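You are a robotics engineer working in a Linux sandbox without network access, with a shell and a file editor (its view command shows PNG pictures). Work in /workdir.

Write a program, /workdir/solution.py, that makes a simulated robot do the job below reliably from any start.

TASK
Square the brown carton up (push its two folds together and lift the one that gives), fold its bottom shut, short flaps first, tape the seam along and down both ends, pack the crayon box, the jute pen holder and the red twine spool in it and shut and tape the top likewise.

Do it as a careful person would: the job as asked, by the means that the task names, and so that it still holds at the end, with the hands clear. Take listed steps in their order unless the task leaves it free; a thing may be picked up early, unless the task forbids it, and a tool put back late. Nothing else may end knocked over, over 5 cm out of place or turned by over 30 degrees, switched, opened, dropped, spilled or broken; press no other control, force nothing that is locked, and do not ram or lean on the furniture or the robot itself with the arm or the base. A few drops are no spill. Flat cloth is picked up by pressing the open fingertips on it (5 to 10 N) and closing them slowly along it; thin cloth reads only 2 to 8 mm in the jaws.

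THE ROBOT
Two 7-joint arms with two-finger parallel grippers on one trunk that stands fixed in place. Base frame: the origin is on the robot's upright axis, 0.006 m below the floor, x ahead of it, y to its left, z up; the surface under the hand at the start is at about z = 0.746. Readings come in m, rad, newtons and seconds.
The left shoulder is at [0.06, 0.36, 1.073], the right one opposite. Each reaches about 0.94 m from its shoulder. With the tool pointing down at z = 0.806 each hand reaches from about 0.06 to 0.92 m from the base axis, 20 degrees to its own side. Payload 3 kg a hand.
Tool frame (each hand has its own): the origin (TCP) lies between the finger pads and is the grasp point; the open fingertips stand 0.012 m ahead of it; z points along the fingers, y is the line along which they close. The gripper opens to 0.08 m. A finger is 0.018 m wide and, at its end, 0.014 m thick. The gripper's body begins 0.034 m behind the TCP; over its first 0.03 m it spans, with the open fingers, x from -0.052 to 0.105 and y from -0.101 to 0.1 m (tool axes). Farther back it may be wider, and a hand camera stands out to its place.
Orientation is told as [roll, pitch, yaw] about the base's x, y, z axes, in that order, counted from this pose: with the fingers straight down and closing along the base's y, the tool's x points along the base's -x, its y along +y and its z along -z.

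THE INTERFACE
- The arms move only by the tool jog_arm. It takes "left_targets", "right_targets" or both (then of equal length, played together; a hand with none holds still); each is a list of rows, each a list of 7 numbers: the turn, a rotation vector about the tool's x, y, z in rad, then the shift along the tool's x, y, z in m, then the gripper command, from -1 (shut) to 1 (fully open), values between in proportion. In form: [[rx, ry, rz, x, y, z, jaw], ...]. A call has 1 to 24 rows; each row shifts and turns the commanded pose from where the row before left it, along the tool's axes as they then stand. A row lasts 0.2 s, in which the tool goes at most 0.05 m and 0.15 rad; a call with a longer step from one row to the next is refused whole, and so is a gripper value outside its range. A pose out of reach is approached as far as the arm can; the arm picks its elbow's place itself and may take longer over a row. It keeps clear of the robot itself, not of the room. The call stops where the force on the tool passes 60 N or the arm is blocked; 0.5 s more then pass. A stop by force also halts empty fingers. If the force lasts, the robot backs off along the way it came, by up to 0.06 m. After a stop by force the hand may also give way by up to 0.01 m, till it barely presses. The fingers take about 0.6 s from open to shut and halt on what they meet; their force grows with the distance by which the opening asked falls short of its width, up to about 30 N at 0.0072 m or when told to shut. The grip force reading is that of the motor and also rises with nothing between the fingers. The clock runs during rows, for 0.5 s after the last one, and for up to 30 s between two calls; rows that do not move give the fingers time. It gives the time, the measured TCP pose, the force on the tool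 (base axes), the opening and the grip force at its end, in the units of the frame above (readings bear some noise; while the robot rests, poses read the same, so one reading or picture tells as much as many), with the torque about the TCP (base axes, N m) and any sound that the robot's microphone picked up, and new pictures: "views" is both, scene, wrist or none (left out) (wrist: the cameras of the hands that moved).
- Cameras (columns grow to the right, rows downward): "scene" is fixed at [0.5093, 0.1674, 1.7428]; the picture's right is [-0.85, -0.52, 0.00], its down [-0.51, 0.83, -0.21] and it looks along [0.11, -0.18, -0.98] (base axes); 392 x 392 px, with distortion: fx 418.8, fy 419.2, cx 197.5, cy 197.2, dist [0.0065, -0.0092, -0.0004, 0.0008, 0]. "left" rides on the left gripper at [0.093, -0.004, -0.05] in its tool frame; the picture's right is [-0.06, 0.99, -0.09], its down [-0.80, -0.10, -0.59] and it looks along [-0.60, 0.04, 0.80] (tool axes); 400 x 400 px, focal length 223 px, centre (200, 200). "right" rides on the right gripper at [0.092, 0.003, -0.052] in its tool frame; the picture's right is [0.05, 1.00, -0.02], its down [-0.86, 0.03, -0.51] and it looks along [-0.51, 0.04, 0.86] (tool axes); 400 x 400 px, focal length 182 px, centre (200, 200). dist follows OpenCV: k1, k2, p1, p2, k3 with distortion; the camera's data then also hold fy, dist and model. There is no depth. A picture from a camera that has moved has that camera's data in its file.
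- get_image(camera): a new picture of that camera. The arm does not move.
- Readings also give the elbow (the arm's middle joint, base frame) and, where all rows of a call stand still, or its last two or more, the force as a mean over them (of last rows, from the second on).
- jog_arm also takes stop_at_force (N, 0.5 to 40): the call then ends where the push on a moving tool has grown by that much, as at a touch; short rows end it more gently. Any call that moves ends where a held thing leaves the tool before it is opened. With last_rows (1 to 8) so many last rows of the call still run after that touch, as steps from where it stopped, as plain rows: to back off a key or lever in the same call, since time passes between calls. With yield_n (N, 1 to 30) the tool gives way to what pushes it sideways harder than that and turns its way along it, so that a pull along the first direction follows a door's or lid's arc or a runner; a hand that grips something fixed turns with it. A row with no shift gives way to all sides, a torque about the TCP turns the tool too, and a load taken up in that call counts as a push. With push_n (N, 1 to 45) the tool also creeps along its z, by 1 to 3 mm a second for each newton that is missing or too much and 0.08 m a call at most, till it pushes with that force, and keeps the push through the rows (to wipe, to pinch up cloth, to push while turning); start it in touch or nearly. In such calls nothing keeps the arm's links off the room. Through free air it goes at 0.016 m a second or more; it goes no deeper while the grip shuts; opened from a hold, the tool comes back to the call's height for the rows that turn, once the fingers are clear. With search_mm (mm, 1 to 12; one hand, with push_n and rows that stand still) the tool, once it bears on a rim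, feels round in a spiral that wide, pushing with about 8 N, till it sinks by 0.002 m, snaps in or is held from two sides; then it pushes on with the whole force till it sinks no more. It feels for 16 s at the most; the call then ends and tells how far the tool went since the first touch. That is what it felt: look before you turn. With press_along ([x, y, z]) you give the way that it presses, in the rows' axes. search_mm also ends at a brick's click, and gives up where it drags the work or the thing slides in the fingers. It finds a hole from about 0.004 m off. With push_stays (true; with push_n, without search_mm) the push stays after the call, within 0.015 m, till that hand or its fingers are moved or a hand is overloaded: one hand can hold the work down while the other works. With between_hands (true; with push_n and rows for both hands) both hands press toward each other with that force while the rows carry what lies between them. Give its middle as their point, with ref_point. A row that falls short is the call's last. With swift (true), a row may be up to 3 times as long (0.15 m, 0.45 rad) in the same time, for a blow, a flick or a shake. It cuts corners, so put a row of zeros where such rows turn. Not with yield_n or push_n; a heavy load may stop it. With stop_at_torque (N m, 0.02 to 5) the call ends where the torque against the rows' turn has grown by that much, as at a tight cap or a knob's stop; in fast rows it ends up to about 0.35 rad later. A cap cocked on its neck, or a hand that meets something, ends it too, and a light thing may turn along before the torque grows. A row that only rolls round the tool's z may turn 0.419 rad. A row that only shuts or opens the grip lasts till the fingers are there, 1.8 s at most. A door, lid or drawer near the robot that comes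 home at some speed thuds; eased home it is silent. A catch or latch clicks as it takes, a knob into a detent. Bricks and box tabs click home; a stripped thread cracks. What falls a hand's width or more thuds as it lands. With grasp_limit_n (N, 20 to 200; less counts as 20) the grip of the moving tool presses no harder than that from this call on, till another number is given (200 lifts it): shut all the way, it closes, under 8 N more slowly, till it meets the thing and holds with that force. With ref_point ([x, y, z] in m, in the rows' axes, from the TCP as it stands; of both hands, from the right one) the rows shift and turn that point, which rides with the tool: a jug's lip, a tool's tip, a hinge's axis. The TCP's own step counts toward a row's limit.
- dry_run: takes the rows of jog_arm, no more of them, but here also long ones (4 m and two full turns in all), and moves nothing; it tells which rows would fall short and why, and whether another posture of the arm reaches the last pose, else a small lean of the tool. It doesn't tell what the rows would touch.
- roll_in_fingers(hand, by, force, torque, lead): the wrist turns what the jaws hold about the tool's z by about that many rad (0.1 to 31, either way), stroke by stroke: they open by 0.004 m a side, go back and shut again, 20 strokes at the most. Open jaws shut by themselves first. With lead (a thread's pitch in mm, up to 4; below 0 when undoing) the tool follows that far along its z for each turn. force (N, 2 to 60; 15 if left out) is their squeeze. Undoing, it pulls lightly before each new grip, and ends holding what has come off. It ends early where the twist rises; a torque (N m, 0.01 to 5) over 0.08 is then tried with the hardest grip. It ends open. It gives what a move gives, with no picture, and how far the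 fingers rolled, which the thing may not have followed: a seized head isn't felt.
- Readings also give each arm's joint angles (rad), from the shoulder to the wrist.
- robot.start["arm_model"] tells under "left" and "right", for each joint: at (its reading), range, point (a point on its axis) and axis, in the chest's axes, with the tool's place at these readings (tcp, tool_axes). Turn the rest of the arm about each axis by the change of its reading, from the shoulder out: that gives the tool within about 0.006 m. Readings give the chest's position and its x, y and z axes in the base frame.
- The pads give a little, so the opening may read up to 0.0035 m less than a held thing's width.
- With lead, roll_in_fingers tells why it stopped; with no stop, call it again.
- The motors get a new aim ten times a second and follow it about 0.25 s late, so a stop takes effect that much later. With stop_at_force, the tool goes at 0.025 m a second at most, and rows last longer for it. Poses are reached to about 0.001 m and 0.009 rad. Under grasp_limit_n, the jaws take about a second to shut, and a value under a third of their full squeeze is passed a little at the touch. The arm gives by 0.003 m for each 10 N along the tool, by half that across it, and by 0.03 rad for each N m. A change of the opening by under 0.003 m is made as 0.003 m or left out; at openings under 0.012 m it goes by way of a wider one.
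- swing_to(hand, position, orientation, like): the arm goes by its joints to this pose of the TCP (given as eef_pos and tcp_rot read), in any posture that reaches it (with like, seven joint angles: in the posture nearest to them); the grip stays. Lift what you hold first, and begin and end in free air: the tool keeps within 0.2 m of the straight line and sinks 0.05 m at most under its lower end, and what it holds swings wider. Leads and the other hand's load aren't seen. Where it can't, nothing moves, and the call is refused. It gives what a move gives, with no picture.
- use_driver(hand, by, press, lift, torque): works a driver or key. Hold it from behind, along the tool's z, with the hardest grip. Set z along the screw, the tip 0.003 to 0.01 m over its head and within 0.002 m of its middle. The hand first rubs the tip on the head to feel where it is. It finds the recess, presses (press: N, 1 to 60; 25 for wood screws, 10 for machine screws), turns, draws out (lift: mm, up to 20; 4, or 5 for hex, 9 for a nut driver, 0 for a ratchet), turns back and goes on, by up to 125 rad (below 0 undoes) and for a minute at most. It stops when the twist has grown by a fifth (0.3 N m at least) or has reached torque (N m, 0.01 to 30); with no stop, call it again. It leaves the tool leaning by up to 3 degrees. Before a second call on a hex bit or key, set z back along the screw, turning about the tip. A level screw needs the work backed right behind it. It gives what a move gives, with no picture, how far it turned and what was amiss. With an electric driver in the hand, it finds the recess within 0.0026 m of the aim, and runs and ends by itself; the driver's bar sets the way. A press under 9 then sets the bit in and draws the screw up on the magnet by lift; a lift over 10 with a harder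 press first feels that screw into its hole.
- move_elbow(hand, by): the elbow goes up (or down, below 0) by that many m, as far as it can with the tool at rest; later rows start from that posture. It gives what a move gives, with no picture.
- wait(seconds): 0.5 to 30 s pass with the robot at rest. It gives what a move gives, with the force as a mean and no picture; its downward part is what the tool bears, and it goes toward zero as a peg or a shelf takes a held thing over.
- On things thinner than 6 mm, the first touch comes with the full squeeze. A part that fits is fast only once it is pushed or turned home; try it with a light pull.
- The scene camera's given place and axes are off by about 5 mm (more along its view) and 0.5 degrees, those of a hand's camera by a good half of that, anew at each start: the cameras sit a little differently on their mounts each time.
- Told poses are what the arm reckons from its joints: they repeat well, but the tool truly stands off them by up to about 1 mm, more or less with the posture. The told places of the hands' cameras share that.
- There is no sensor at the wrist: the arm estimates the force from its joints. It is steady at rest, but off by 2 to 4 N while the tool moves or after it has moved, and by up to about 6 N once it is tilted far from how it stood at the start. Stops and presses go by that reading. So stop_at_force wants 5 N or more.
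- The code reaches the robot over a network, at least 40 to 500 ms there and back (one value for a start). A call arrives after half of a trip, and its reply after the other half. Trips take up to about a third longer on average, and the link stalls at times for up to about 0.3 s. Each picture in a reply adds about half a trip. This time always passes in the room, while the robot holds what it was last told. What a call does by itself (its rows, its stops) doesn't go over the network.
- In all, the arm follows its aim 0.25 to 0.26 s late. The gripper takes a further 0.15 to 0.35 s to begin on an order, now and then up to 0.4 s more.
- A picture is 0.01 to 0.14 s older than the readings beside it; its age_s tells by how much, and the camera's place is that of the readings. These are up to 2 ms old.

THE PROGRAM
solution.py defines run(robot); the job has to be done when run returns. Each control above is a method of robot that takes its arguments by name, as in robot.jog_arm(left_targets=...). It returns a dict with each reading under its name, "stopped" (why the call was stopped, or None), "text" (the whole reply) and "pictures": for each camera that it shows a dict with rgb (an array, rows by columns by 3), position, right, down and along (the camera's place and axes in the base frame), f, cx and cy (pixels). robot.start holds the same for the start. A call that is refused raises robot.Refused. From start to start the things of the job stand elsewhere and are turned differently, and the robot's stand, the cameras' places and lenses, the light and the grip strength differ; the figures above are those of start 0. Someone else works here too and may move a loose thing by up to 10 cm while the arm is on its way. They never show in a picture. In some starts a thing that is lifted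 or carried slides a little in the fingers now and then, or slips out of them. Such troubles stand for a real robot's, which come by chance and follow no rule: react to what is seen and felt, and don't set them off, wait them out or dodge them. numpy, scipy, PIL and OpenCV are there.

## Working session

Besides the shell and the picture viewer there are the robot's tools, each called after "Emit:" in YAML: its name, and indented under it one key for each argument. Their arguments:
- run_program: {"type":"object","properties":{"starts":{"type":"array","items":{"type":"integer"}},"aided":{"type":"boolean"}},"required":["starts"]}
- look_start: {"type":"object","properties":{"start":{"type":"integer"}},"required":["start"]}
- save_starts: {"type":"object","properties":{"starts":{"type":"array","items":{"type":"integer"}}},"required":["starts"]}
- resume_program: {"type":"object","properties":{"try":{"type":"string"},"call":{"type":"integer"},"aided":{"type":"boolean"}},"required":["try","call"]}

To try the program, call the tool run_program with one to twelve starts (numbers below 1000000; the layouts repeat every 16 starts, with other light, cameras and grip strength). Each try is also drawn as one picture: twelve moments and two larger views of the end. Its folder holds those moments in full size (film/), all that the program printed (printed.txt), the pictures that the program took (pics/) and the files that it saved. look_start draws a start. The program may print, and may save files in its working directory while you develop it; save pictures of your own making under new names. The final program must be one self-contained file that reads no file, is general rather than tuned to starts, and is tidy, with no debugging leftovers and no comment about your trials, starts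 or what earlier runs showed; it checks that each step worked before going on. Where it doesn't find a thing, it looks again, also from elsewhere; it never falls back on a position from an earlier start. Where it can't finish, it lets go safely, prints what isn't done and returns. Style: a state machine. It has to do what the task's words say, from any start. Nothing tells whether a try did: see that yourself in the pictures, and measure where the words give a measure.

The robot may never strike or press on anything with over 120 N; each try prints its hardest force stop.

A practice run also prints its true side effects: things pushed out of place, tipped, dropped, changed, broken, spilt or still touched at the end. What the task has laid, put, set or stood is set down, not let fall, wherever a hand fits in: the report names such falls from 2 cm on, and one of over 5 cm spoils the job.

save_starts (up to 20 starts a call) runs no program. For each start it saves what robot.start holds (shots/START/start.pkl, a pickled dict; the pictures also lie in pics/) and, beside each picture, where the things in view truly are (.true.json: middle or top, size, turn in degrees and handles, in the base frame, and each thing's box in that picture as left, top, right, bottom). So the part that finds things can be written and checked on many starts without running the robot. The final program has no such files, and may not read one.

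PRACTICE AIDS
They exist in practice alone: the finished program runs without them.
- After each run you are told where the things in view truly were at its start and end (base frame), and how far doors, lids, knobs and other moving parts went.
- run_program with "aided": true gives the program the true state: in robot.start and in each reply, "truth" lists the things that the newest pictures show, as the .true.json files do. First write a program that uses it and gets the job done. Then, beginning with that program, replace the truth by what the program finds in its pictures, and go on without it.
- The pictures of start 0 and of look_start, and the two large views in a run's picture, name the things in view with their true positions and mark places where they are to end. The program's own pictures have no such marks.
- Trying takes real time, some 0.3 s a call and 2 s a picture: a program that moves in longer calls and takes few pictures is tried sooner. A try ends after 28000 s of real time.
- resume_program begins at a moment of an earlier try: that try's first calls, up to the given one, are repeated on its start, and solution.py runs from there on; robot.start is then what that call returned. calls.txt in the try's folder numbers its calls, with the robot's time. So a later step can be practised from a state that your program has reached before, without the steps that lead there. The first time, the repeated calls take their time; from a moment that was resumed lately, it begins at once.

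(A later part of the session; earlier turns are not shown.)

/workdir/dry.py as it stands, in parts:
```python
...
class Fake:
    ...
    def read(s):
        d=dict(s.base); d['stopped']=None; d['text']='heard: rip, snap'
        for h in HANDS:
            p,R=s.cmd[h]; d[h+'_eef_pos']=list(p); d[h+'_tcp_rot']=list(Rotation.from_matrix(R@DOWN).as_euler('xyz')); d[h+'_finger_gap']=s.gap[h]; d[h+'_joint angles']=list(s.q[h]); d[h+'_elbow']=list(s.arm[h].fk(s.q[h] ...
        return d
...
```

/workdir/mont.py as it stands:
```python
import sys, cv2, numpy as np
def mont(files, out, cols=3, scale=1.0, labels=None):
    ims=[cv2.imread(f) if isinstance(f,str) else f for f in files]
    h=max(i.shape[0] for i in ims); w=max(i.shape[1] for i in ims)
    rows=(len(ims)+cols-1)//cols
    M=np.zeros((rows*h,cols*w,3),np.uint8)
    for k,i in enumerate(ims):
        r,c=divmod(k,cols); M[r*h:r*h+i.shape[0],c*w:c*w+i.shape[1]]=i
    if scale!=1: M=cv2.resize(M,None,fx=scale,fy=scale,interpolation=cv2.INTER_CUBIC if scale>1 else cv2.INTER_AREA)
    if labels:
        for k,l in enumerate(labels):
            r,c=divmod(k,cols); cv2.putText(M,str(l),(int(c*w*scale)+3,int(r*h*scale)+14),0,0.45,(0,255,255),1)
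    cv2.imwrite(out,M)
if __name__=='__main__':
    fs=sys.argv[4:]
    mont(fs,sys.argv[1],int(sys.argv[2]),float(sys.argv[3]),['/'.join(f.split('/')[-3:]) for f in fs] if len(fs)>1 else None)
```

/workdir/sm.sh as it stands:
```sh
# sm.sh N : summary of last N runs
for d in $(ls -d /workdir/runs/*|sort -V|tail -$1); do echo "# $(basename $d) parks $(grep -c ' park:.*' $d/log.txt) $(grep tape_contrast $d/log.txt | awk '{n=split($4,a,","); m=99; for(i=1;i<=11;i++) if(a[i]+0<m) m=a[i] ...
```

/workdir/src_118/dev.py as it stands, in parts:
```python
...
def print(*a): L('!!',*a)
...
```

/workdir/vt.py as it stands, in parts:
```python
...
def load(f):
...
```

Emit:
run_program:
  starts: [164,165,166,167,169,170,171,172,173,174,175,178]

```text
start 164: the program ran to its end; ended at 792 s after 420 calls; force stops 0; side effects: none; picture: runs/118_start164/film.png
truly, at the start (base frame, m): brown carton middle [0.601, 0.001, 0.732], turned -69.0 degrees; crayon box middle [0.729, 0.299, 0.743], turned 104.0 degrees; brown carton inside top [0.557, -0.016, 0.809], turned -69.0 degrees; jute pen holder middle [0.537, 0.234, 0.764], turned -150.0 degrees; red twine spool middle [0.622, 0.339, 0.753], turned 15.0 degrees; brown carton left bottom flap middle [0.507, 0.002, 0.739], turned to 0.0 degrees (shut 90.0, open 0.0); brown carton front bottom flap middle [0.516, -0.032, 0.732], turned to 0.0 degrees (shut 90.0, open 0.0); brown carton back bottom flap middle [0.57, -0.172, 0.741], turned to 0.0 degrees (shut 90.0, open 0.0); brown carton left wall middle [0.589, 0.033, 0.739], turned to 2.0 degrees (shut 90.0, open 0.0); brown carton right bottom flap middle [0.586, -0.203, 0.735], turned to -0.0 degrees (shut 90.0, open 0.0); brown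 carton back wall middle [0.655, -0.139, 0.741], turned to 178.0 degrees (shut 90.0, open 0.0); brown carton right wall middle [0.668, -0.172, 0.735], turned to 2.0 degrees (shut 90.0, open 0.0); brown carton left top flap middle [0.67, 0.065, 0.739], turned to 0.0 degrees (shut 90.0, open 0.0); brown carton front top flap middle [0.686, 0.033, 0.732], turned to 0.0 degrees (shut 90.0, open 0.0); brown carton back top flap middle [0.74, -0.106, 0.741], turned to 0.0 degrees (shut 90.0, open 0.0); red tape gun middle [0.677, -0.371, 0.76], turned 35.0 degrees
truly, at the end (base frame, m): brown carton middle [0.595, 0.067, 0.785], turned -9.0 degrees; brown carton left top flap middle [0.514, 0.003, 0.835], turned to 90.2 degrees (shut 90.0, open 0.0); brown carton front top flap middle [0.589, 0.029, 0.838], turned to 90.3 degrees (shut 90.0, open 0.0); brown carton back top flap middle [0.584, -0.048, 0.838], turned to 90.3 degrees (shut 90.0, open 0.0); brown carton back wall middle [0.578, -0.086, 0.785], turned to 92.6 degrees (shut 90.0, open 0.0); brown carton left wall middle [0.476, 0.007, 0.785], turned to 87.4 degrees (shut 90.0, open 0.0); brown carton right top flap middle [0.659, -0.022, 0.834], turned to 90.9 degrees (shut 90.0, open 0.0); brown carton right wall middle [0.697, -0.027, 0.785], turned to 87.4 degrees (shut 90.0, open 0.0)
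truly, parts that move: brown carton left bottom flap turns from 90 (shut) to 0 (open) degrees: 0 at the start, 0 to 172 on the way, 89.7 at the end; brown carton front bottom flap turns from 90 (shut) to 0 (open) degrees: 0 at the start, -0.6 to 90.3 on the way, 90 at the end; brown carton back bottom flap turns from 90 (shut) to 0 (open) degrees: 0 at the start, -0.4 to 90.3 on the way, 90 at the end; brown carton left wall turns from 90 (shut) to 0 (open) degrees: 2 at the start, 2 to 96.5 on the way, 87.4 at the end; brown carton right bottom flap turns from 90 (shut) to 0 (open) degrees: -0 at the start, -0 to 164.9 on the way, 89.7 at the end; brown carton back wall turns from 90 (shut) to 0 (open) degrees: 178 at the start, 83.5 to 178 on the way, 92.6 at the end; brown carton right wall turns from 90 (shut) to 0 (open) degrees: 2 at the start, 2 to 96.5 on the way, 87.4 at the end; brown carton left top flap turns from 90 (shut) to 0 (open) degrees: 0 at the start, 0 to 169.1 on the way, 90.2 at the end

start 165: the program ran to its end; ended at 906 s after 421 calls; force stops 0; side effects: none; picture: runs/118_start165/film.png
truly, at the start (base frame, m): brown carton middle [0.632, -0.045, 0.744], turned -71.0 degrees; crayon box middle [0.731, 0.229, 0.754], turned -50.0 degrees; brown carton inside top [0.587, -0.06, 0.821], turned -71.0 degrees; jute pen holder middle [0.574, 0.218, 0.777], turned 55.0 degrees; red twine spool middle [0.576, 0.343, 0.763], turned 98.0 degrees; brown carton back bottom flap middle [0.594, -0.217, 0.753], turned to 0.0 degrees (shut 90.0, open 0.0); brown carton right bottom flap middle [0.609, -0.249, 0.747], turned to -0.0 degrees (shut 90.0, open 0.0); brown carton back wall middle [0.68, -0.187, 0.753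], turned to 178.0 degrees (shut 90.0, open 0.0); red tape gun middle [0.603, -0.435, 0.771], turned 40.0 degrees; brown carton front bottom flap middle [0.545, -0.075, 0.744], turned to 0.0 degrees (shut 90.0, open 0.0); brown carton back top flap middle [0.767, -0.158, 0.753], turned to 0.0 degrees (shut 90.0, open 0.0); brown carton left bottom flap middle [0.538, -0.04, 0.751], turned to 0.0 degrees (shut 90.0, open 0.0); brown carton left wall middle [0.621, -0.012, 0.751], turned to 2.0 degrees (shut 90.0, open 0.0); brown carton front top flap middle [0.718, -0.016, 0.744], turned to 0.0 degrees (shut 90.0, open 0.0); brown carton left top flap middle [0.703, 0.016, 0.751], turned to 0.0 degrees (shut 90.0, open 0.0); carton leaflet middle [0.921, -0.099, 0.875], turned -82.0 degrees
truly, at the end (base frame, m): brown carton middle [0.535, 0.072, 0.797], turned -4.0 degrees; brown carton left top flap middle [0.46, 0.001, 0.845], turned to 91.7 degrees (shut 90.0, open 0.0); brown carton front top flap middle [0.532, 0.034, 0.85], turned to 90.4 degrees (shut 90.0, open 0.0); brown carton back top flap middle [0.534, -0.043, 0.85], turned to 90.3 degrees (shut 90.0, open 0.0); brown carton left wall middle [0.421, 0.002, 0.797], turned to 87.5 degrees (shut 90.0, open 0.0); brown carton back wall middle [0.532, -0.081, 0.797], turned to 92.5 degrees (shut 90.0, open 0.0)
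truly, parts that move: brown carton back bottom flap turns from 90 (shut) to 0 (open) degrees: 0 at the start, 0 to 90.3 on the way, 90 at the end; brown carton right bottom flap turns from 90 (shut) to 0 (open) degrees: -0 at the start, -0 to 169.8 on the way, 89.7 at the end; brown carton back wall turns from 90 (shut) to 0 (open) degrees: 178 at the start, 86.6 to 178 on the way, 92.5 at the end; brown carton front bottom flap turns from 90 (shut) to 0 (open) degrees: 0 at the start, 0 to 90.4 on the way, 90 at the end; brown carton back top flap turns from 90 (shut) to 0 (open) degrees: 0 at the start, -97.4 to 90.4 on the way, 90.3 at the end; brown carton left bottom flap turns from 90 (shut) to 0 (open) degrees: 0 at the start, 0 to 171.1 on the way, 89.7 at the end; brown carton left wall turns from 90 (shut) to 0 (open) degrees: 2 at the start, 2 to 93.4 on the way, 87.5 at the end; brown carton front top flap turns from 90 (shut) to 0 (open) degrees: 0 at the start, -96.9 to 90.4 on the way, 90.4 at the end

start 166: the program ran to its end; ended at 750 s after 386 calls; force stops 0; side effects: none; picture: runs/118_start166/film.png
truly, at the start (base frame, m): brown carton middle [0.53, 0.077, 0.734], turned -85.0 degrees; crayon box middle [0.688, 0.298, 0.743], turned 52.0 degrees; brown carton inside top [0.483, 0.073, 0.811], turned -85.0 degrees; jute pen holder middle [0.452, 0.323, 0.766], turned 172.0 degrees; red twine spool middle [0.508, 0.383, 0.753], turned 142.0 degrees; brown carton back top flap middle [0.634, -0.065, 0.743], turned to 0.0 degrees (shut 90.0, open 0.0); brown carton back wall middle [0.543, -0.072, 0.743], turned to 178.0 degrees (shut 90.0, open 0.0); brown carton right top flap middle [0.633, -0.1, 0.736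], turned to -0.0 degrees (shut 90.0, open 0.0); brown carton front top flap middle [0.621, 0.085, 0.734], turned to 0.0 degrees (shut 90.0, open 0.0); brown carton right wall middle [0.546, -0.108, 0.736], turned to 2.0 degrees (shut 90.0, open 0.0); brown carton left top flap middle [0.614, 0.119, 0.74], turned to 0.0 degrees (shut 90.0, open 0.0); brown carton left wall middle [0.527, 0.112, 0.74], turned to 2.0 degrees (shut 90.0, open 0.0); carton leaflet middle [0.878, -0.079, 0.865], turned -98.0 degrees; brown carton back bottom flap middle [0.452, -0.08, 0.743], turned to 0.0 degrees (shut 90.0, open 0.0); brown carton left bottom flap middle [0.44, 0.105, 0.74], turned to 0.0 degrees (shut 90.0, open 0.0); brown carton right bottom flap middle [0.459, -0.115, 0.736], turned to -0.0 degrees (shut 90.0, open 0.0)
truly, at the end (base frame, m): brown carton middle [0.513, 0.082, 0.787], turned -8.0 degrees; brown carton left top flap middle [0.433, 0.017, 0.836], turned to 90.6 degrees (shut 90.0, open 0.0); brown carton front top flap middle [0.508, 0.044, 0.84], turned to 90.4 degrees (shut 90.0, open 0.0); brown carton back top flap middle [0.503, -0.034, 0.84], turned to 90.3 degrees (shut 90.0, open 0.0); brown carton left wall middle [0.395, 0.02, 0.787], turned to 87.5 degrees (shut 90.0, open 0.0); brown carton back wall middle [0.498, -0.071, 0.787], turned to 92.5 degrees (shut 90.0, open 0.0); brown carton right top flap middle [0.578, -0.006, 0.836], turned to 91.1 degrees (shut 90.0, open 0.0); brown carton right wall middle [0.616, -0.01, 0.787], turned to 87.5 degrees (shut 90.0, open 0.0); red tape gun middle [0.532, -0.31, 0.761], turned -36.0 degrees
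truly, parts that move: brown carton back top flap turns from 90 (shut) to 0 (open) degrees: 0 at the start, -97.9 to 90.4 on the way, 90.3 at the end; brown carton back wall turns from 90 (shut) to 0 (open) degrees: 178 at the start, 86.3 to 178 on the way, 92.5 at the end; brown carton right top flap turns from 90 (shut) to 0 (open) degrees: -0 at the start, -0 to 172 on the way, 91.1 at the end; brown carton front top flap turns from 90 (shut) to 0 (open) degrees: 0 at the start, -97.2 to 90.4 on the way, 90.4 at the end; brown carton right wall turns from 90 (shut) to 0 (open) degrees: 2 at the start, 2 to 93.7 on the way, 87.5 at the end; brown carton left top flap turns from 90 (shut) to 0 (open) degrees: 0 at the start, 0 to 172 on the way, 90.6 at the end; brown carton left wall turns from 90 (shut) to 0 (open) degrees: 2 at the start, 2 to 93.7 on the way, 87.5 at the end; brown carton back bottom flap turns from 90 (shut) to 0 (open) degrees: 0 at the start, -0.1 to 90.3 on the way, 90 at the end

start 167: the program ran to its end; ended at 882 s after 469 calls; force stops 0; side effects: none; picture: runs/118_start167/film.png
truly, at the start (base frame, m): brown carton middle [0.478, 0.107, 0.737], turned -104.0 degrees; crayon box middle [0.672, 0.285, 0.748], turned -103.0 degrees; brown carton inside top [0.433, 0.118, 0.814], turned -104.0 degrees; jute pen holder middle [0.483, 0.319, 0.768], turned 31.0 degrees; red twine spool middle [0.534, 0.419, 0.757], turned 8.0 degrees; brown carton back wall middle [0.443, -0.039, 0.746], turned to 178.0 degrees (shut 90.0, open 0.0); brown carton left wall middle [0.487, 0.141, 0.744], turned to 2.0 degrees (shut 90.0, open 0.0); brown carton back top flap middle [0.532, -0.06, 0.746], turned to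 0.0 degrees (shut 90.0, open 0.0); brown carton front top flap middle [0.567, 0.086, 0.737], turned to 0.0 degrees (shut 90.0, open 0.0); brown carton left top flap middle [0.572, 0.121, 0.744], turned to 0.0 degrees (shut 90.0, open 0.0); brown carton right wall middle [0.435, -0.073, 0.74], turned to 2.0 degrees (shut 90.0, open 0.0); brown carton back bottom flap middle [0.354, -0.017, 0.746], turned to 0.0 degrees (shut 90.0, open 0.0); brown carton front bottom flap middle [0.39, 0.129, 0.737], turned to 0.0 degrees (shut 90.0, open 0.0); brown carton left bottom flap middle [0.402, 0.162, 0.744], turned to 0.0 degrees (shut 90.0, open 0.0); red tape gun middle [0.508, -0.265, 0.764], turned 20.0 degrees
truly, at the end (base frame, m): brown carton middle [0.534, 0.064, 0.79], turned -12.0 degrees; brown carton left top flap middle [0.45, 0.005, 0.839], turned to 90.7 degrees (shut 90.0, open 0.0); brown carton front top flap middle [0.526, 0.027, 0.843], turned to 90.3 degrees (shut 90.0, open 0.0); brown carton back top flap middle [0.517, -0.05, 0.843], turned to 90.3 degrees (shut 90.0, open 0.0); brown carton left wall middle [0.412, 0.011, 0.79], turned to 87.4 degrees (shut 90.0, open 0.0); brown carton back wall middle [0.509, -0.087, 0.79], turned to 92.6 degrees (shut 90.0, open 0.0); brown carton right top flap middle [0.593, -0.028, 0.839], turned to 91.4 degrees (shut 90.0, open 0.0); red tape gun middle [0.511, -0.265, 0.764], turned 21.0 degrees; brown carton right wall middle [0.631, -0.035, 0.79], turned to 87.4 degrees (shut 90.0, open 0.0)
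truly, parts that move: brown carton back wall turns from 90 (shut) to 0 (open) degrees: 178 at the start, 81.4 to 178 on the way, 92.6 at the end; brown carton left wall turns from 90 (shut) to 0 (open) degrees: 2 at the start, 2 to 98.6 on the way, 87.4 at the end; brown carton back top flap turns from 90 (shut) to 0 (open) degrees: 0 at the start, -97.4 to 90.4 on the way, 90.3 at the end; brown carton front top flap turns from 90 (shut) to 0 (open) degrees: 0 at the start, -97.1 to 90.4 on the way, 90.3 at the end; brown carton left top flap turns from 90 (shut) to 0 (open) degrees: 0 at the start, 0 to 170.8 on the way, 90.7 at the end; brown carton right wall turns from 90 (shut) to 0 (open) degrees: 2 at the start, 2 to 98.6 on the way, 87.4 at the end; brown carton back bottom flap turns from 90 (shut) to 0 (open) degrees: 0 at the start, 0 to 90.3 on the way, 90 at the end; brown carton front bottom flap turns from 90 (shut) to 0 (open) degrees: 0 at the start, 0 to 90.4 on the way, 90 at the end

start 169: the program ran to its end; ended at 1100 s after 555 calls; force stops 0; side effects: none; picture: runs/118_start169/film.png
truly, at the start (base frame, m): brown carton middle [0.494, -0.051, 0.743], turned -87.0 degrees; crayon box middle [0.675, 0.24, 0.754], turned -153.0 degrees; brown carton inside top [0.447, -0.053, 0.82], turned -87.0 degrees; jute pen holder middle [0.54, 0.223, 0.777], turned 162.0 degrees; red twine spool middle [0.486, 0.124, 0.763], turned -13.0 degrees; brown carton back top flap middle [0.594, -0.195, 0.752], turned to 0.0 degrees (shut 90.0, open 0.0); brown carton back wall middle [0.503, -0.2, 0.752], turned to 178.0 degrees (shut 90.0, open 0.0); brown carton right wall middle [0.505, -0.236, 0.746], turned to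 2.0 degrees (shut 90.0, open 0.0); red tape gun middle [0.536, -0.422, 0.77], turned 64.0 degrees; carton leaflet middle [0.833, -0.125, 0.874], turned -95.0 degrees; brown carton right bottom flap middle [0.417, -0.24, 0.746], turned to -0.0 degrees (shut 90.0, open 0.0); brown carton back bottom flap middle [0.412, -0.206, 0.752], turned to 0.0 degrees (shut 90.0, open 0.0); brown carton front top flap middle [0.585, -0.045, 0.743], turned to 0.0 degrees (shut 90.0, open 0.0); brown carton left top flap middle [0.579, -0.01, 0.75], turned to 0.0 degrees (shut 90.0, open 0.0); brown carton left wall middle [0.492, -0.016, 0.75], turned to 2.0 degrees (shut 90.0, open 0.0); brown carton front bottom flap middle [0.403, -0.056, 0.743], turned to 0.0 degrees (shut 90.0, open 0.0)
truly, at the end (base frame, m): brown carton middle [0.472, 0.108, 0.796], turned -7.0 degrees; red tape gun middle [0.54, -0.422, 0.77], turned 66.0 degrees; brown carton front top flap middle [0.467, 0.07, 0.849], turned to 90.4 degrees (shut 90.0, open 0.0); brown carton left top flap middle [0.393, 0.042, 0.845], turned to 90.7 degrees (shut 90.0, open 0.0); brown carton left wall middle [0.355, 0.044, 0.796], turned to 87.5 degrees (shut 90.0, open 0.0); brown carton back top flap middle [0.465, -0.007, 0.849], turned to 90.3 degrees (shut 90.0, open 0.0)
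truly, parts that move: brown carton back top flap turns from 90 (shut) to 0 (open) degrees: 0 at the start, -97.7 to 90.4 on the way, 90.3 at the end; brown carton back wall turns from 90 (shut) to 0 (open) degrees: 178 at the start, 82.4 to 178 on the way, 92.5 at the end; brown carton right wall turns from 90 (shut) to 0 (open) degrees: 2 at the start, 2 to 97.6 on the way, 87.5 at the end; brown carton right bottom flap turns from 90 (shut) to 0 (open) degrees: -0 at the start, -0 to 170 on the way, 89.7 at the end; brown carton back bottom flap turns from 90 (shut) to 0 (open) degrees: 0 at the start, -2 to 90.4 on the way, 90 at the end; brown carton front top flap turns from 90 (shut) to 0 (open) degrees: 0 at the start, -97.4 to 90.4 on the way, 90.4 at the end; brown carton left top flap turns from 90 (shut) to 0 (open) degrees: 0 at the start, 0 to 171.8 on the way, 90.7 at the end; brown carton left wall turns from 90 (shut) to 0 (open) degrees: 2 at the start, 2 to 97.6 on the way, 87.5 at the end

start 170: the program ran to its end; ended at 772 s after 407 calls; force stops 0; side effects: none; picture: runs/118_start170/film.png
truly, at the start (base frame, m): brown carton middle [0.576, 0.106, 0.739], turned -81.0 degrees; crayon box middle [0.722, 0.372, 0.75], turned -163.0 degrees; brown carton inside top [0.529, 0.098, 0.816], turned -81.0 degrees; jute pen holder middle [0.534, 0.365, 0.775], turned -175.0 degrees; red twine spool middle [0.553, 0.463, 0.759], turned 148.0 degrees; brown carton back wall middle [0.6, -0.042, 0.748], turned to 178.0 degrees (shut 90.0, open 0.0); brown carton back top flap middle [0.69, -0.028, 0.748], turned to 0.0 degrees (shut 90.0, open 0.0); brown carton left wall middle [0.57, 0.14, 0.746], turned to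 2.0 degrees (shut 90.0, open 0.0); brown carton front top flap middle [0.666, 0.12, 0.739], turned to 0.0 degrees (shut 90.0, open 0.0); brown carton right wall middle [0.605, -0.077, 0.741], turned to 2.0 degrees (shut 90.0, open 0.0); brown carton left top flap middle [0.656, 0.154, 0.746], turned to 0.0 degrees (shut 90.0, open 0.0); brown carton back bottom flap middle [0.51, -0.057, 0.748], turned to 0.0 degrees (shut 90.0, open 0.0); brown carton right top flap middle [0.692, -0.063, 0.741], turned to -0.0 degrees (shut 90.0, open 0.0); brown carton front bottom flap middle [0.485, 0.091, 0.739], turned to 0.0 degrees (shut 90.0, open 0.0); brown carton left bottom flap middle [0.484, 0.126, 0.746], turned to 0.0 degrees (shut 90.0, open 0.0); carton leaflet middle [0.887, 0.093, 0.87], turned -81.0 degrees
truly, at the end (base frame, m): brown carton middle [0.572, 0.09, 0.792], turned -14.0 degrees; brown carton left top flap middle [0.485, 0.034, 0.841], turned to 90.3 degrees (shut 90.0, open 0.0); brown carton front top flap middle [0.563, 0.053, 0.845], turned to 90.4 degrees (shut 90.0, open 0.0); brown carton back top flap middle [0.55, -0.024, 0.845], turned to 90.3 degrees (shut 90.0, open 0.0); brown carton left wall middle [0.448, 0.041, 0.792], turned to 87.4 degrees (shut 90.0, open 0.0); brown carton back wall middle [0.541, -0.061, 0.792], turned to 92.6 degrees (shut 90.0, open 0.0); brown carton right top flap middle [0.628, -0.004, 0.841], turned to 90.7 degrees (shut 90.0, open 0.0); brown carton right wall middle [0.665, -0.012, 0.792], turned to 87.4 degrees (shut 90.0, open 0.0)
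truly, parts that move: brown carton back wall turns from 90 (shut) to 0 (open) degrees: 178 at the start, 87.5 to 178 on the way, 92.6 at the end; brown carton back top flap turns from 90 (shut) to 0 (open) degrees: 0 at the start, -97.4 to 90.3 on the way, 90.3 at the end; brown carton left wall turns from 90 (shut) to 0 (open) degrees: 2 at the start, 2 to 92.5 on the way, 87.4 at the end; brown carton front top flap turns from 90 (shut) to 0 (open) degrees: 0 at the start, -96.9 to 90.4 on the way, 90.4 at the end; brown carton right wall turns from 90 (shut) to 0 (open) degrees: 2 at the start, 2 to 92.5 on the way, 87.4 at the end; brown carton left top flap turns from 90 (shut) to 0 (open) degrees: 0 at the start, 0 to 171.2 on the way, 90.3 at the end; brown carton back bottom flap turns from 90 (shut) to 0 (open) degrees: 0 at the start, -5.4 to 90.4 on the way, 90 at the end; brown carton right top flap turns from 90 (shut) to 0 (open) degrees: -0 at the start, -0 to 172 on the way, 90.7 at the end

start 171: the program ran to its end; ended at 784 s after 424 calls; force stops 0; side effects: none; picture: runs/118_start171/film.png
truly, at the start (base frame, m): brown carton middle [0.604, 0.11, 0.74], turned -91.0 degrees; crayon box middle [0.735, 0.303, 0.75], turned -153.0 degrees; brown carton inside top [0.557, 0.11, 0.817], turned -91.0 degrees; jute pen holder middle [0.598, 0.411, 0.771], turned 32.0 degrees; red twine spool middle [0.477, 0.39, 0.76], turned 40.0 degrees; brown carton back top flap middle [0.694, -0.041, 0.75], turned to 0.0 degrees (shut 90.0, open 0.0); brown carton back wall middle [0.603, -0.04, 0.75], turned to 178.0 degrees (shut 90.0, open 0.0); brown carton right top flap middle [0.69, -0.076, 0.743], turned to -0.0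 degrees (shut 90.0, open 0.0); brown carton right wall middle [0.602, -0.076, 0.743], turned to 2.0 degrees (shut 90.0, open 0.0); brown carton front top flap middle [0.695, 0.109, 0.74], turned to 0.0 degrees (shut 90.0, open 0.0); brown carton left top flap middle [0.692, 0.144, 0.747], turned to 0.0 degrees (shut 90.0, open 0.0); brown carton back bottom flap middle [0.511, -0.039, 0.75], turned to 0.0 degrees (shut 90.0, open 0.0); brown carton left wall middle [0.604, 0.145, 0.747], turned to 2.0 degrees (shut 90.0, open 0.0); brown carton right bottom flap middle [0.515, -0.075, 0.743], turned to -0.0 degrees (shut 90.0, open 0.0); brown carton front bottom flap middle [0.513, 0.11, 0.74], turned to 0.0 degrees (shut 90.0, open 0.0); carton leaflet middle [0.946, 0.07, 0.871], turned -86.0 degrees
truly, at the end (base frame, m): brown carton middle [0.568, 0.072, 0.794], turned -4.0 degrees; brown carton left top flap middle [0.493, 0.002, 0.843], turned to 90.1 degrees (shut 90.0, open 0.0); brown carton front top flap middle [0.566, 0.034, 0.847], turned to 90.3 degrees (shut 90.0, open 0.0); brown carton back top flap middle [0.567, -0.043, 0.847], turned to 90.3 degrees (shut 90.0, open 0.0); brown carton back wall middle [0.564, -0.082, 0.794], turned to 92.6 degrees (shut 90.0, open 0.0); brown carton left wall middle [0.455, 0.003, 0.794], turned to 87.4 degrees (shut 90.0, open 0.0); brown carton right top flap middle [0.64, -0.011, 0.843], turned to 90.2 degrees (shut 90.0, open 0.0); brown carton right wall middle [0.678, -0.013, 0.794], turned to 87.4 degrees (shut 90.0, open 0.0); red tape gun middle [0.698, -0.278, 0.768], turned 61.0 degrees
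truly, parts that move: brown carton back top flap turns from 90 (shut) to 0 (open) degrees: 0 at the start, -97.3 to 90.3 on the way, 90.3 at the end; brown carton back wall turns from 90 (shut) to 0 (open) degrees: 178 at the start, 82.3 to 178 on the way, 92.6 at the end; brown carton right top flap turns from 90 (shut) to 0 (open) degrees: -0 at the start, -0 to 169.5 on the way, 90.2 at the end; brown carton right wall turns from 90 (shut) to 0 (open) degrees: 2 at the start, 2 to 97.7 on the way, 87.4 at the end; brown carton front top flap turns from 90 (shut) to 0 (open) degrees: 0 at the start, -97.3 to 90.3 on the way, 90.3 at the end; brown carton left top flap turns from 90 (shut) to 0 (open) degrees: 0 at the start, 0 to 171.1 on the way, 90.1 at the end; brown carton back bottom flap turns from 90 (shut) to 0 (open) degrees: 0 at the start, -1.3 to 90.3 on the way, 90 at the end; brown carton left wall turns from 90 (shut) to 0 (open) degrees: 2 at the start, 2 to 97.7 on the way, 87.4 at the end

start 172: the program ran to its end; ended at 760 s after 413 calls; force stops 0; side effects: none; picture: runs/118_start172/film.png
truly, at the start (base frame, m): brown carton middle [0.654, 0.095, 0.743], turned -73.0 degrees; crayon box middle [0.799, 0.305, 0.753], turned -97.0 degrees; brown carton inside top [0.609, 0.081, 0.819], turned -73.0 degrees; jute pen holder middle [0.647, 0.431, 0.776], turned 128.0 degrees; red twine spool middle [0.542, 0.292, 0.763], turned 97.0 degrees; brown carton back bottom flap middle [0.611, -0.075, 0.752], turned to 0.0 degrees (shut 90.0, open 0.0); brown carton back wall middle [0.698, -0.049, 0.752], turned to 178.0 degrees (shut 90.0, open 0.0); brown carton front bottom flap middle [0.567, 0.068, 0.743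], turned to 0.0 degrees (shut 90.0, open 0.0); brown carton left bottom flap middle [0.56, 0.103, 0.749], turned to 0.0 degrees (shut 90.0, open 0.0); brown carton back top flap middle [0.785, -0.022, 0.752], turned to 0.0 degrees (shut 90.0, open 0.0); brown carton left wall middle [0.644, 0.128, 0.749], turned to 2.0 degrees (shut 90.0, open 0.0); red tape gun middle [0.76, -0.319, 0.77], turned 12.0 degrees; brown carton front top flap middle [0.742, 0.121, 0.743], turned to 0.0 degrees (shut 90.0, open 0.0)
truly, at the end (base frame, m): brown carton middle [0.653, 0.073, 0.796], turned -19.0 degrees; brown carton left top flap middle [0.562, 0.024, 0.845], turned to 90.1 degrees (shut 90.0, open 0.0); brown carton front top flap middle [0.641, 0.037, 0.849], turned to 90.3 degrees (shut 90.0, open 0.0); brown carton back top flap middle [0.622, -0.038, 0.849], turned to 90.3 degrees (shut 90.0, open 0.0); brown carton left wall middle [0.525, 0.035, 0.796], turned to 87.5 degrees (shut 90.0, open 0.0); brown carton back wall middle [0.609, -0.075, 0.796], turned to 92.5 degrees (shut 90.0, open 0.0); brown carton right top flap middle [0.7, -0.026, 0.845], turned to 90.1 degrees (shut 90.0, open 0.0)
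truly, parts that move: brown carton back bottom flap turns from 90 (shut) to 0 (open) degrees: 0 at the start, -1.1 to 90.3 on the way, 90 at the end; brown carton back wall turns from 90 (shut) to 0 (open) degrees: 178 at the start, 85.1 to 178 on the way, 92.5 at the end; brown carton front bottom flap turns from 90 (shut) to 0 (open) degrees: 0 at the start, -1 to 90.3 on the way, 90 at the end; brown carton left bottom flap turns from 90 (shut) to 0 (open) degrees: 0 at the start, 0 to 170.1 on the way, 89.7 at the end; brown carton back top flap turns from 90 (shut) to 0 (open) degrees: 0 at the start, -97.2 to 90.3 on the way, 90.3 at the end; brown carton left wall turns from 90 (shut) to 0 (open) degrees: 2 at the start, 2 to 94.9 on the way, 87.5 at the end; brown carton front top flap turns from 90 (shut) to 0 (open) degrees: 0 at the start, -96 to 90.3 on the way, 90.3 at the end; brown carton left top flap turns from 90 (shut) to 0 (open) degrees: 0 at the start, 0 to 171 on the way, 90.1 at the end

start 173: the program ran to its end; ended at 824 s after 421 calls; force stops 0; side effects: none; picture: runs/118_start173/film.png
truly, at the start (base frame, m): brown carton middle [0.646, -0.039, 0.746], turned -77.0 degrees; crayon box middle [0.804, 0.195, 0.756], turned -46.0 degrees; brown carton inside top [0.6, -0.049, 0.822], turned -77.0 degrees; jute pen holder middle [0.722, 0.262, 0.776], turned 104.0 degrees; red twine spool middle [0.628, 0.211, 0.765], turned 102.0 degrees; brown carton back bottom flap middle [0.59, -0.205, 0.755], turned to 0.0 degrees (shut 90.0, open 0.0); brown carton right bottom flap middle [0.602, -0.239, 0.748], turned to -0.0 degrees (shut 90.0, open 0.0); brown carton back wall middle [0.679, -0.185, 0.755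], turned to 178.0 degrees (shut 90.0, open 0.0); brown carton right wall middle [0.687, -0.219, 0.748], turned to 2.0 degrees (shut 90.0, open 0.0); red tape gun middle [0.675, -0.433, 0.773], turned -5.0 degrees; brown carton back top flap middle [0.768, -0.165, 0.755], turned to 0.0 degrees (shut 90.0, open 0.0); brown carton front bottom flap middle [0.557, -0.059, 0.746], turned to 0.0 degrees (shut 90.0, open 0.0); brown carton left bottom flap middle [0.553, -0.024, 0.752], turned to 0.0 degrees (shut 90.0, open 0.0); brown carton left wall middle [0.638, -0.005, 0.752], turned to 2.0 degrees (shut 90.0, open 0.0); brown carton front top flap middle [0.735, -0.019, 0.746], turned to 0.0 degrees (shut 90.0, open 0.0); brown carton left top flap middle [0.724, 0.015, 0.752], turned to 0.0 degrees (shut 90.0, open 0.0)
truly, at the end (base frame, m): brown carton middle [0.613, 0.061, 0.799], turned -12.0 degrees; brown carton left top flap middle [0.529, 0.001, 0.848], turned to 90.3 degrees (shut 90.0, open 0.0); brown carton front top flap middle [0.605, 0.023, 0.852], turned to 90.4 degrees (shut 90.0, open 0.0); brown carton back top flap middle [0.596, -0.054, 0.852], turned to 90.3 degrees (shut 90.0, open 0.0); brown carton left wall middle [0.491, 0.008, 0.799], turned to 87.4 degrees (shut 90.0, open 0.0); brown carton back wall middle [0.588, -0.091, 0.799], turned to 92.6 degrees (shut 90.0, open 0.0); brown carton right top flap middle [0.672, -0.032, 0.848], turned to 90.7 degrees (shut 90.0, open 0.0); brown carton right wall middle [0.71, -0.038, 0.799], turned to 87.4 degrees (shut 90.0, open 0.0)
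truly, parts that move: brown carton back bottom flap turns from 90 (shut) to 0 (open) degrees: 0 at the start, 0 to 90.3 on the way, 90 at the end; brown carton right bottom flap turns from 90 (shut) to 0 (open) degrees: -0 at the start, -0 to 170.8 on the way, 89.7 at the end; brown carton back wall turns from 90 (shut) to 0 (open) degrees: 178 at the start, 87.6 to 178 on the way, 92.6 at the end; brown carton right wall turns from 90 (shut) to 0 (open) degrees: 2 at the start, 2 to 92.4 on the way, 87.4 at the end; brown carton back top flap turns from 90 (shut) to 0 (open) degrees: 0 at the start, -97.2 to 90.3 on the way, 90.3 at the end; brown carton front bottom flap turns from 90 (shut) to 0 (open) degrees: 0 at the start, 0 to 90.3 on the way, 90 at the end; brown carton left bottom flap turns from 90 (shut) to 0 (open) degrees: 0 at the start, 0 to 172 on the way, 89.7 at the end; brown carton left wall turns from 90 (shut) to 0 (open) degrees: 2 at the start, 2 to 92.4 on the way, 87.4 at the end

start 174: the program ran to its end; ended at 883 s after 397 calls; force stops 0; side effects: none; picture: runs/118_start174/film.png
truly, at the start (base frame, m): brown carton middle [0.571, 0.155, 0.741], turned -36.0 degrees; crayon box middle [0.637, 0.43, 0.751], turned 94.0 degrees; brown carton inside top [0.543, 0.117, 0.818], turned -36.0 degrees; jute pen holder middle [0.413, 0.312, 0.776], turned -19.0 degrees; red twine spool middle [0.508, 0.422, 0.761], turned -61.0 degrees; brown carton front bottom flap middle [0.517, 0.081, 0.741], turned to 0.0 degrees (shut 90.0, open 0.0); brown carton left bottom flap middle [0.491, 0.105, 0.747], turned to 0.0 degrees (shut 90.0, open 0.0); brown carton back bottom flap middle [0.638, -0.008, 0.75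], turned to 0.0 degrees (shut 90.0, open 0.0); brown carton left wall middle [0.542, 0.175, 0.747], turned to 2.0 degrees (shut 90.0, open 0.0); brown carton back wall middle [0.692, 0.066, 0.75], turned to 178.0 degrees (shut 90.0, open 0.0); red tape gun middle [0.578, -0.313, 0.768], turned 56.0 degrees; brown carton left top flap middle [0.594, 0.246, 0.747], turned to 0.0 degrees (shut 90.0, open 0.0); brown carton front top flap middle [0.625, 0.228, 0.741], turned to 0.0 degrees (shut 90.0, open 0.0); brown carton back top flap middle [0.746, 0.14, 0.75], turned to 0.0 degrees (shut 90.0, open 0.0)
truly, at the end (base frame, m): brown carton middle [0.523, 0.097, 0.794], turned 0.0 degrees; brown carton left top flap middle [0.452, 0.022, 0.843], turned to 90.5 degrees (shut 90.0, open 0.0); brown carton front top flap middle [0.522, 0.059, 0.847], turned to 90.4 degrees (shut 90.0, open 0.0); brown carton back top flap middle [0.529, -0.018, 0.847], turned to 90.3 degrees (shut 90.0, open 0.0); brown carton left wall middle [0.414, 0.02, 0.794], turned to 87.5 degrees (shut 90.0, open 0.0); brown carton back wall middle [0.529, -0.057, 0.794], turned to 92.5 degrees (shut 90.0, open 0.0); brown carton right top flap middle [0.599, 0.019, 0.842], turned to 92.1 degrees (shut 90.0, open 0.0); red tape gun middle [0.579, -0.31, 0.768], turned 57.0 degrees; brown carton right wall middle [0.637, 0.02, 0.794], turned to 87.5 degrees (shut 90.0, open 0.0)
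truly, parts that move: brown carton front bottom flap turns from 90 (shut) to 0 (open) degrees: 0 at the start, 0 to 90.4 on the way, 90 at the end; brown carton left bottom flap turns from 90 (shut) to 0 (open) degrees: 0 at the start, 0 to 168.8 on the way, 89.7 at the end; brown carton back bottom flap turns from 90 (shut) to 0 (open) degrees: 0 at the start, -0.2 to 90.4 on the way, 90 at the end; brown carton left wall turns from 90 (shut) to 0 (open) degrees: 2 at the start, 2 to 95.3 on the way, 87.5 at the end; brown carton back wall turns from 90 (shut) to 0 (open) degrees: 178 at the start, 84.7 to 178 on the way, 92.5 at the end; brown carton left top flap turns from 90 (shut) to 0 (open) degrees: 0 at the start, 0 to 168.8 on the way, 90.5 at the end; brown carton front top flap turns from 90 (shut) to 0 (open) degrees: 0 at the start, -98.2 to 90.4 on the way, 90.4 at the end; brown carton back top flap turns from 90 (shut) to 0 (open) degrees: 0 at the start, -97.8 to 90.4 on the way, 90.3 at the end

start 175: the program ran to its end; ended at 841 s after 411 calls; force stops 0; side effects: none; picture: runs/118_start175/film.png
truly, at the start (base frame, m): brown carton middle [0.633, 0.046, 0.734], turned -106.0 degrees; crayon box middle [0.828, 0.285, 0.743], turned 17.0 degrees; brown carton inside top [0.588, 0.058, 0.811], turned -106.0 degrees; jute pen holder middle [0.645, 0.431, 0.768], turned -83.0 degrees; red twine spool middle [0.587, 0.243, 0.754], turned 166.0 degrees; brown carton back top flap middle [0.68, -0.124, 0.743], turned to 0.0 degrees (shut 90.0, open 0.0); brown carton right top flap middle [0.667, -0.156, 0.737], turned to -0.0 degrees (shut 90.0, open 0.0); brown carton back wall middle [0.593, -0.099, 0.743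], turned to 178.0 degrees (shut 90.0, open 0.0); brown carton right wall middle [0.583, -0.133, 0.737], turned to 2.0 degrees (shut 90.0, open 0.0); red tape gun middle [0.704, -0.288, 0.761], turned 13.0 degrees; brown carton back bottom flap middle [0.505, -0.074, 0.743], turned to 0.0 degrees (shut 90.0, open 0.0); brown carton left bottom flap middle [0.559, 0.103, 0.741], turned to 0.0 degrees (shut 90.0, open 0.0); brown carton right bottom flap middle [0.499, -0.109, 0.737], turned to -0.0 degrees (shut 90.0, open 0.0); brown carton front top flap middle [0.721, 0.021, 0.734], turned to 0.0 degrees (shut 90.0, open 0.0); brown carton left top flap middle [0.727, 0.056, 0.741], turned to 0.0 degrees (shut 90.0, open 0.0); brown carton left wall middle [0.643, 0.079, 0.741], turned to 2.0 degrees (shut 90.0, open 0.0)
truly, at the end (base frame, m): brown carton middle [0.601, 0.072, 0.787], turned -10.0 degrees; brown carton left top flap middle [0.519, 0.01, 0.836], turned to 90.3 degrees (shut 90.0, open 0.0); brown carton front top flap middle [0.595, 0.034, 0.84], turned to 90.3 degrees (shut 90.0, open 0.0); brown carton back top flap middle [0.587, -0.043, 0.84], turned to 90.3 degrees (shut 90.0, open 0.0); brown carton left wall middle [0.481, 0.016, 0.787], turned to 87.5 degrees (shut 90.0, open 0.0); brown carton back wall middle [0.58, -0.08, 0.787], turned to 92.5 degrees (shut 90.0, open 0.0); brown carton right top flap middle [0.663, -0.019, 0.836], turned to 91.2 degrees (shut 90.0, open 0.0); brown carton right wall middle [0.701, -0.024, 0.787], turned to 87.5 degrees (shut 90.0, open 0.0); red tape gun middle [0.704, -0.29, 0.761], turned 13.0 degrees
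truly, parts that move: brown carton back top flap turns from 90 (shut) to 0 (open) degrees: 0 at the start, -96.7 to 90.4 on the way, 90.3 at the end; brown carton right top flap turns from 90 (shut) to 0 (open) degrees: -0 at the start, -0 to 172 on the way, 91.2 at the end; brown carton back wall turns from 90 (shut) to 0 (open) degrees: 178 at the start, 84.6 to 178 on the way, 92.5 at the end; brown carton right wall turns from 90 (shut) to 0 (open) degrees: 2 at the start, 2 to 95.4 on the way, 87.5 at the end; brown carton back bottom flap turns from 90 (shut) to 0 (open) degrees: 0 at the start, 0 to 90.4 on the way, 90 at the end; brown carton left bottom flap turns from 90 (shut) to 0 (open) degrees: 0 at the start, 0 to 165.3 on the way, 89.7 at the end; brown carton right bottom flap turns from 90 (shut) to 0 (open) degrees: -0 at the start, -0 to 172 on the way, 89.7 at the end; brown carton front top flap turns from 90 (shut) to 0 (open) degrees: 0 at the start, -97.2 to 90.4 on the way, 90.3 at the end

start 178: the program ran to its end; ended at 938 s after 422 calls; force stops 0; side effects: none; picture: runs/118_start178/film.png
truly, at the start (base frame, m): brown carton middle [0.585, -0.027, 0.739], turned -109.0 degrees; crayon box middle [0.727, 0.205, 0.749], turned -14.0 degrees; brown carton inside top [0.54, -0.012, 0.815], turned -109.0 degrees; jute pen holder middle [0.5, 0.183, 0.771], turned -106.0 degrees; red twine spool middle [0.597, 0.23, 0.759], turned -38.0 degrees; brown carton back top flap middle [0.623, -0.199, 0.748], turned to 0.0 degrees (shut 90.0, open 0.0); brown carton back wall middle [0.536, -0.169, 0.748], turned to 178.0 degrees (shut 90.0, open 0.0); brown carton left bottom flap middle [0.513, 0.034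, 0.745], turned to 0.0 degrees (shut 90.0, open 0.0); brown carton front top flap middle [0.671, -0.057, 0.739], turned to 0.0 degrees (shut 90.0, open 0.0); brown carton left top flap middle [0.679, -0.022, 0.745], turned to 0.0 degrees (shut 90.0, open 0.0); brown carton back bottom flap middle [0.45, -0.14, 0.748], turned to 0.0 degrees (shut 90.0, open 0.0); brown carton front bottom flap middle [0.498, 0.002, 0.739], turned to 0.0 degrees (shut 90.0, open 0.0); red tape gun middle [0.556, -0.422, 0.766], turned -11.0 degrees; brown carton left wall middle [0.596, 0.006, 0.745], turned to 2.0 degrees (shut 90.0, open 0.0); carton leaflet middle [0.928, -0.128, 0.87], turned -97.0 degrees
truly, at the end (base frame, m): brown carton middle [0.555, 0.078, 0.792], turned -2.0 degrees; brown carton left top flap middle [0.481, 0.005, 0.841], turned to 90.9 degrees (shut 90.0, open 0.0); brown carton front top flap middle [0.553, 0.04, 0.845], turned to 90.4 degrees (shut 90.0, open 0.0); brown carton back top flap middle [0.557, -0.037, 0.845], turned to 90.3 degrees (shut 90.0, open 0.0); brown carton back wall middle [0.555, -0.076, 0.792], turned to 92.6 degrees (shut 90.0, open 0.0); brown carton left wall middle [0.443, 0.005, 0.792], turned to 87.4 degrees (shut 90.0, open 0.0); brown carton right top flap middle [0.629, -0.003, 0.84], turned to 91.6 degrees (shut 90.0, open 0.0); brown carton right wall middle [0.667, -0.003, 0.792], turned to 87.4 degrees (shut 90.0, open 0.0); red tape gun middle [0.561, -0.423, 0.766], turned -11.0 degrees
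truly, parts that move: brown carton back top flap turns from 90 (shut) to 0 (open) degrees: 0 at the start, -97.6 to 90.4 on the way, 90.3 at the end; brown carton back wall turns from 90 (shut) to 0 (open) degrees: 178 at the start, 84.1 to 178 on the way, 92.6 at the end; brown carton left bottom flap turns from 90 (shut) to 0 (open) degrees: 0 at the start, 0 to 172 on the way, 89.7 at the end; brown carton front top flap turns from 90 (shut) to 0 (open) degrees: 0 at the start, -96.5 to 90.4 on the way, 90.4 at the end; brown carton left top flap turns from 90 (shut) to 0 (open) degrees: 0 at the start, 0 to 169.6 on the way, 90.9 at the end; brown carton back bottom flap turns from 90 (shut) to 0 (open) degrees: 0 at the start, -0.2 to 90.4 on the way, 90 at the end; brown carton front bottom flap turns from 90 (shut) to 0 (open) degrees: 0 at the start, 0 to 90.4 on the way, 90 at the end; brown carton left wall turns from 90 (shut) to 0 (open) degrees: 2 at the start, 2 to 95.9 on the way, 87.4 at the end
```

```bash
cd /workdir && bash sm.sh 12 | cut -c1-220
```

```text
# 118_start164 parks 3 [201: 36 39,38 32,28][420: 38 37,37 28,26] snaps 2
    420 !! Done.
# 118_start165 parks 2 [193: 37 40,39 26,27][421: 36 40,35 25,22] snaps 2
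    421 !! Done.
# 118_start166 parks 1 [168: 31 44,43 24,25][386: 30 44,41 20,20] snaps 2
    386 !! Done.
# 118_start167 parks 4 [199: 39 45,46 29,28][469: 37 42,40 25,23] snaps 2
    290 !! pack: stopped in row 13 (left hand): the held thing left the tool
    469 !! Done.
# 118_start169 parks 8 [215: 37 47,36 31,28][540: 37 32,31 25,25] snaps 2
    286 !! pack: stopped in row 14 (left hand): the held thing left the tool
    470 !! tape: stopped in row 4 (right hand): the held thing left the tool
    495 !! retrieve: stopped in row 5 (right hand): the held thing left the tool
    555 !! Done.
# 118_start170 parks 1 [174: 33 50,32 25,27][407: 34 33,34 25,25] snaps 2
    407 !! Done.
# 118_start171 parks 2 [193: 35 46,37 28,27][424: 35 38,31 24,23] snaps 6
    424 !! Done.
# 118_start172 parks 2 [186: 38 42,42 29,29][413: 37 36,36 25,26] snaps 2
    413 !! Done.
# 118_start173 parks 2 [202: 34 30,30 31,30][421: 34 31,29 25,24] snaps 2
    101 !! fold_short: the short flaps do not stay level
    421 !! Done.
# 118_start174 parks 1 [175: 41 50,34 32,28][397: 37 35,33 24,22] snaps 2
    397 !! Done.
# 118_start175 parks 2 [188: 32 39,35 27,27][411: 33 37,34 23,23] snaps 2
    411 !! Done.
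# 118_start178 parks 3 [201: 38 43,43 27,25][422: 36 41,41 21,21] snaps 2
    422 !! Done.
```

```bash
cd /workdir; grep -B2 snap runs/118_start171/log.txt | cut -c1-100; grep -n "^LEG\|LEG =\|, LEG" src/*.py | head -3; python3 - <<'E'
import glob,re,collections
for d in sorted(glob.glob('runs/1[01][0-9]_*')+glob.glob('runs/098_*')):
    try: L=open(d+'/log.txt').read().splitlines()
    except Exception: continue
    s=[l.split()[1].split(':')[0]+'@'+l.split()[0] for l in L if 'snap' in l]
    if any('lay_strip' not in x for x in s) or len(s)>2: print(d[5:],s)
E
```

```text
  172 push_at:1572 | r 302,18,1018 F=-8,3,-6 g=23 T=0.69   
  173 lay_leg:1601 | r 302,18,982 F=-6,2,-5 g=23 T=0.68 rip  
  174 lay_strip:1626 | r 374,13,1041 F=-8,2,-6 g=23 T=0.60 snap  
--
  375 push_at:1572 | r 816,-23,925 F=3,2,-4 g=22 T=-0.78   
  376 push_at:1572 | r 816,-23,925 e=3,-2,-1 r=1 F=3,1,-4 g=22 T=-0.77   
  377 push_at:1572 | r 814,-23,924 e=2,-2,-1 r=1 F=4,2,-5 g=23 T=-0.83 snap, rip  
  378 push_at:1572 | r 813,-23,924 e=2,-2,-2 r=1 F=3,2,-6 g=23 T=-0.91   
  379 push_at:1572 | r 812,-23,924 e=3,-2,-2 r=1 F=3,1,-5 g=23 T=-0.93   
  380 lay_leg:1601 | r 812,-23,962 e=2,-2,-2 r=1 F=1,0,-6 g=23 T=-0.67 snap, rip  
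--
  402 push_at:1572 | r 303,12,943 F=-8,2,-5 g=23 T=0.80   
  403 push_at:1572 | r 305,11,943 F=-9,1,-5 g=23 T=0.74   
  404 lay_leg:1601 | r 305,12,908 F=-8,2,-5 g=23 T=0.67 rip, snap, rip  
  405 lay_strip:1626 | r 378,7,967 F=-6,2,-6 g=24 T=0.65 snap, rip, snap  
src/g_job.py:1:ROLLER, LEG, FAR_PITCH, NEAR_PITCH = vec(GUN_GRIP - GUN_ROLLER[0], GUN_ROLLER[1], 0), 0.044, -36, 66
098_start82 ['lay_strip@180', 'lay_strip@389', 'lay_strip@403', 'lay_strip@486']
101_start100 ['lay_strip@278', 'push_at@568', 'lay_strip@592']
107_start121 ['lay_strip@253', 'retrace@268']
107_start131 ['tape@158', 'tape@226', 'lay_strip@305', 'lay_strip@566']
107_start132 ['lay_strip@210', 'tape@482']
107_start133 ['lay_strip@215', 'tape@437', 'lay_strip@523']
107_start134 ['tape@168', 'tape@235', 'lay_strip@312', 'lay_strip@551']
107_start135 ['tape@204', 'lay_strip@280', 'lay_strip@554']
107_start139 ['tape@222', 'lay_strip@297', 'lay_strip@596']
107_start140 ['lay_strip@194', 'tape@405', 'lay_strip@484']
111_start151 ['lay_strip@193', 'push_at@396', 'lay_leg@400', 'lay_strip@424']
118_start171 ['lay_strip@174', 'push_at@377', 'lay_leg@380', 'lay_leg@404', 'lay_strip@405']
```

```bash
cd /workdir && grep -E "land_roller" runs/118_start171/log.txt | cut -c1-100; python3 - <<'E'
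import pickle,numpy as np,glob
from mont import mont
ims=[];ls=[]
for n in (418,419,423,424):
    s,cam,p,t,T=pickle.load(open(f'runs/118_start171/p{n}.pkl','rb')); im=np.uint8(p['rgb'])[70:340,65:335,::-1]
    ims.append(np.uint8(255*(im/255)**.75)); ls.append(f'{n} {cam}')
mont(ims,'v/a.png',4,1.4,ls)
E
```

```text
  153 land_roller:1588 | r 740,-16,1094 e=0,0,4 r=1 F=-2,2,3 g=22 T=0.31 rip  
  383 land_roller:1588 | r 741,-16,1020 e=1,0,4 r=1 F=0,1,5 g=22 T=0.56 rip  
```

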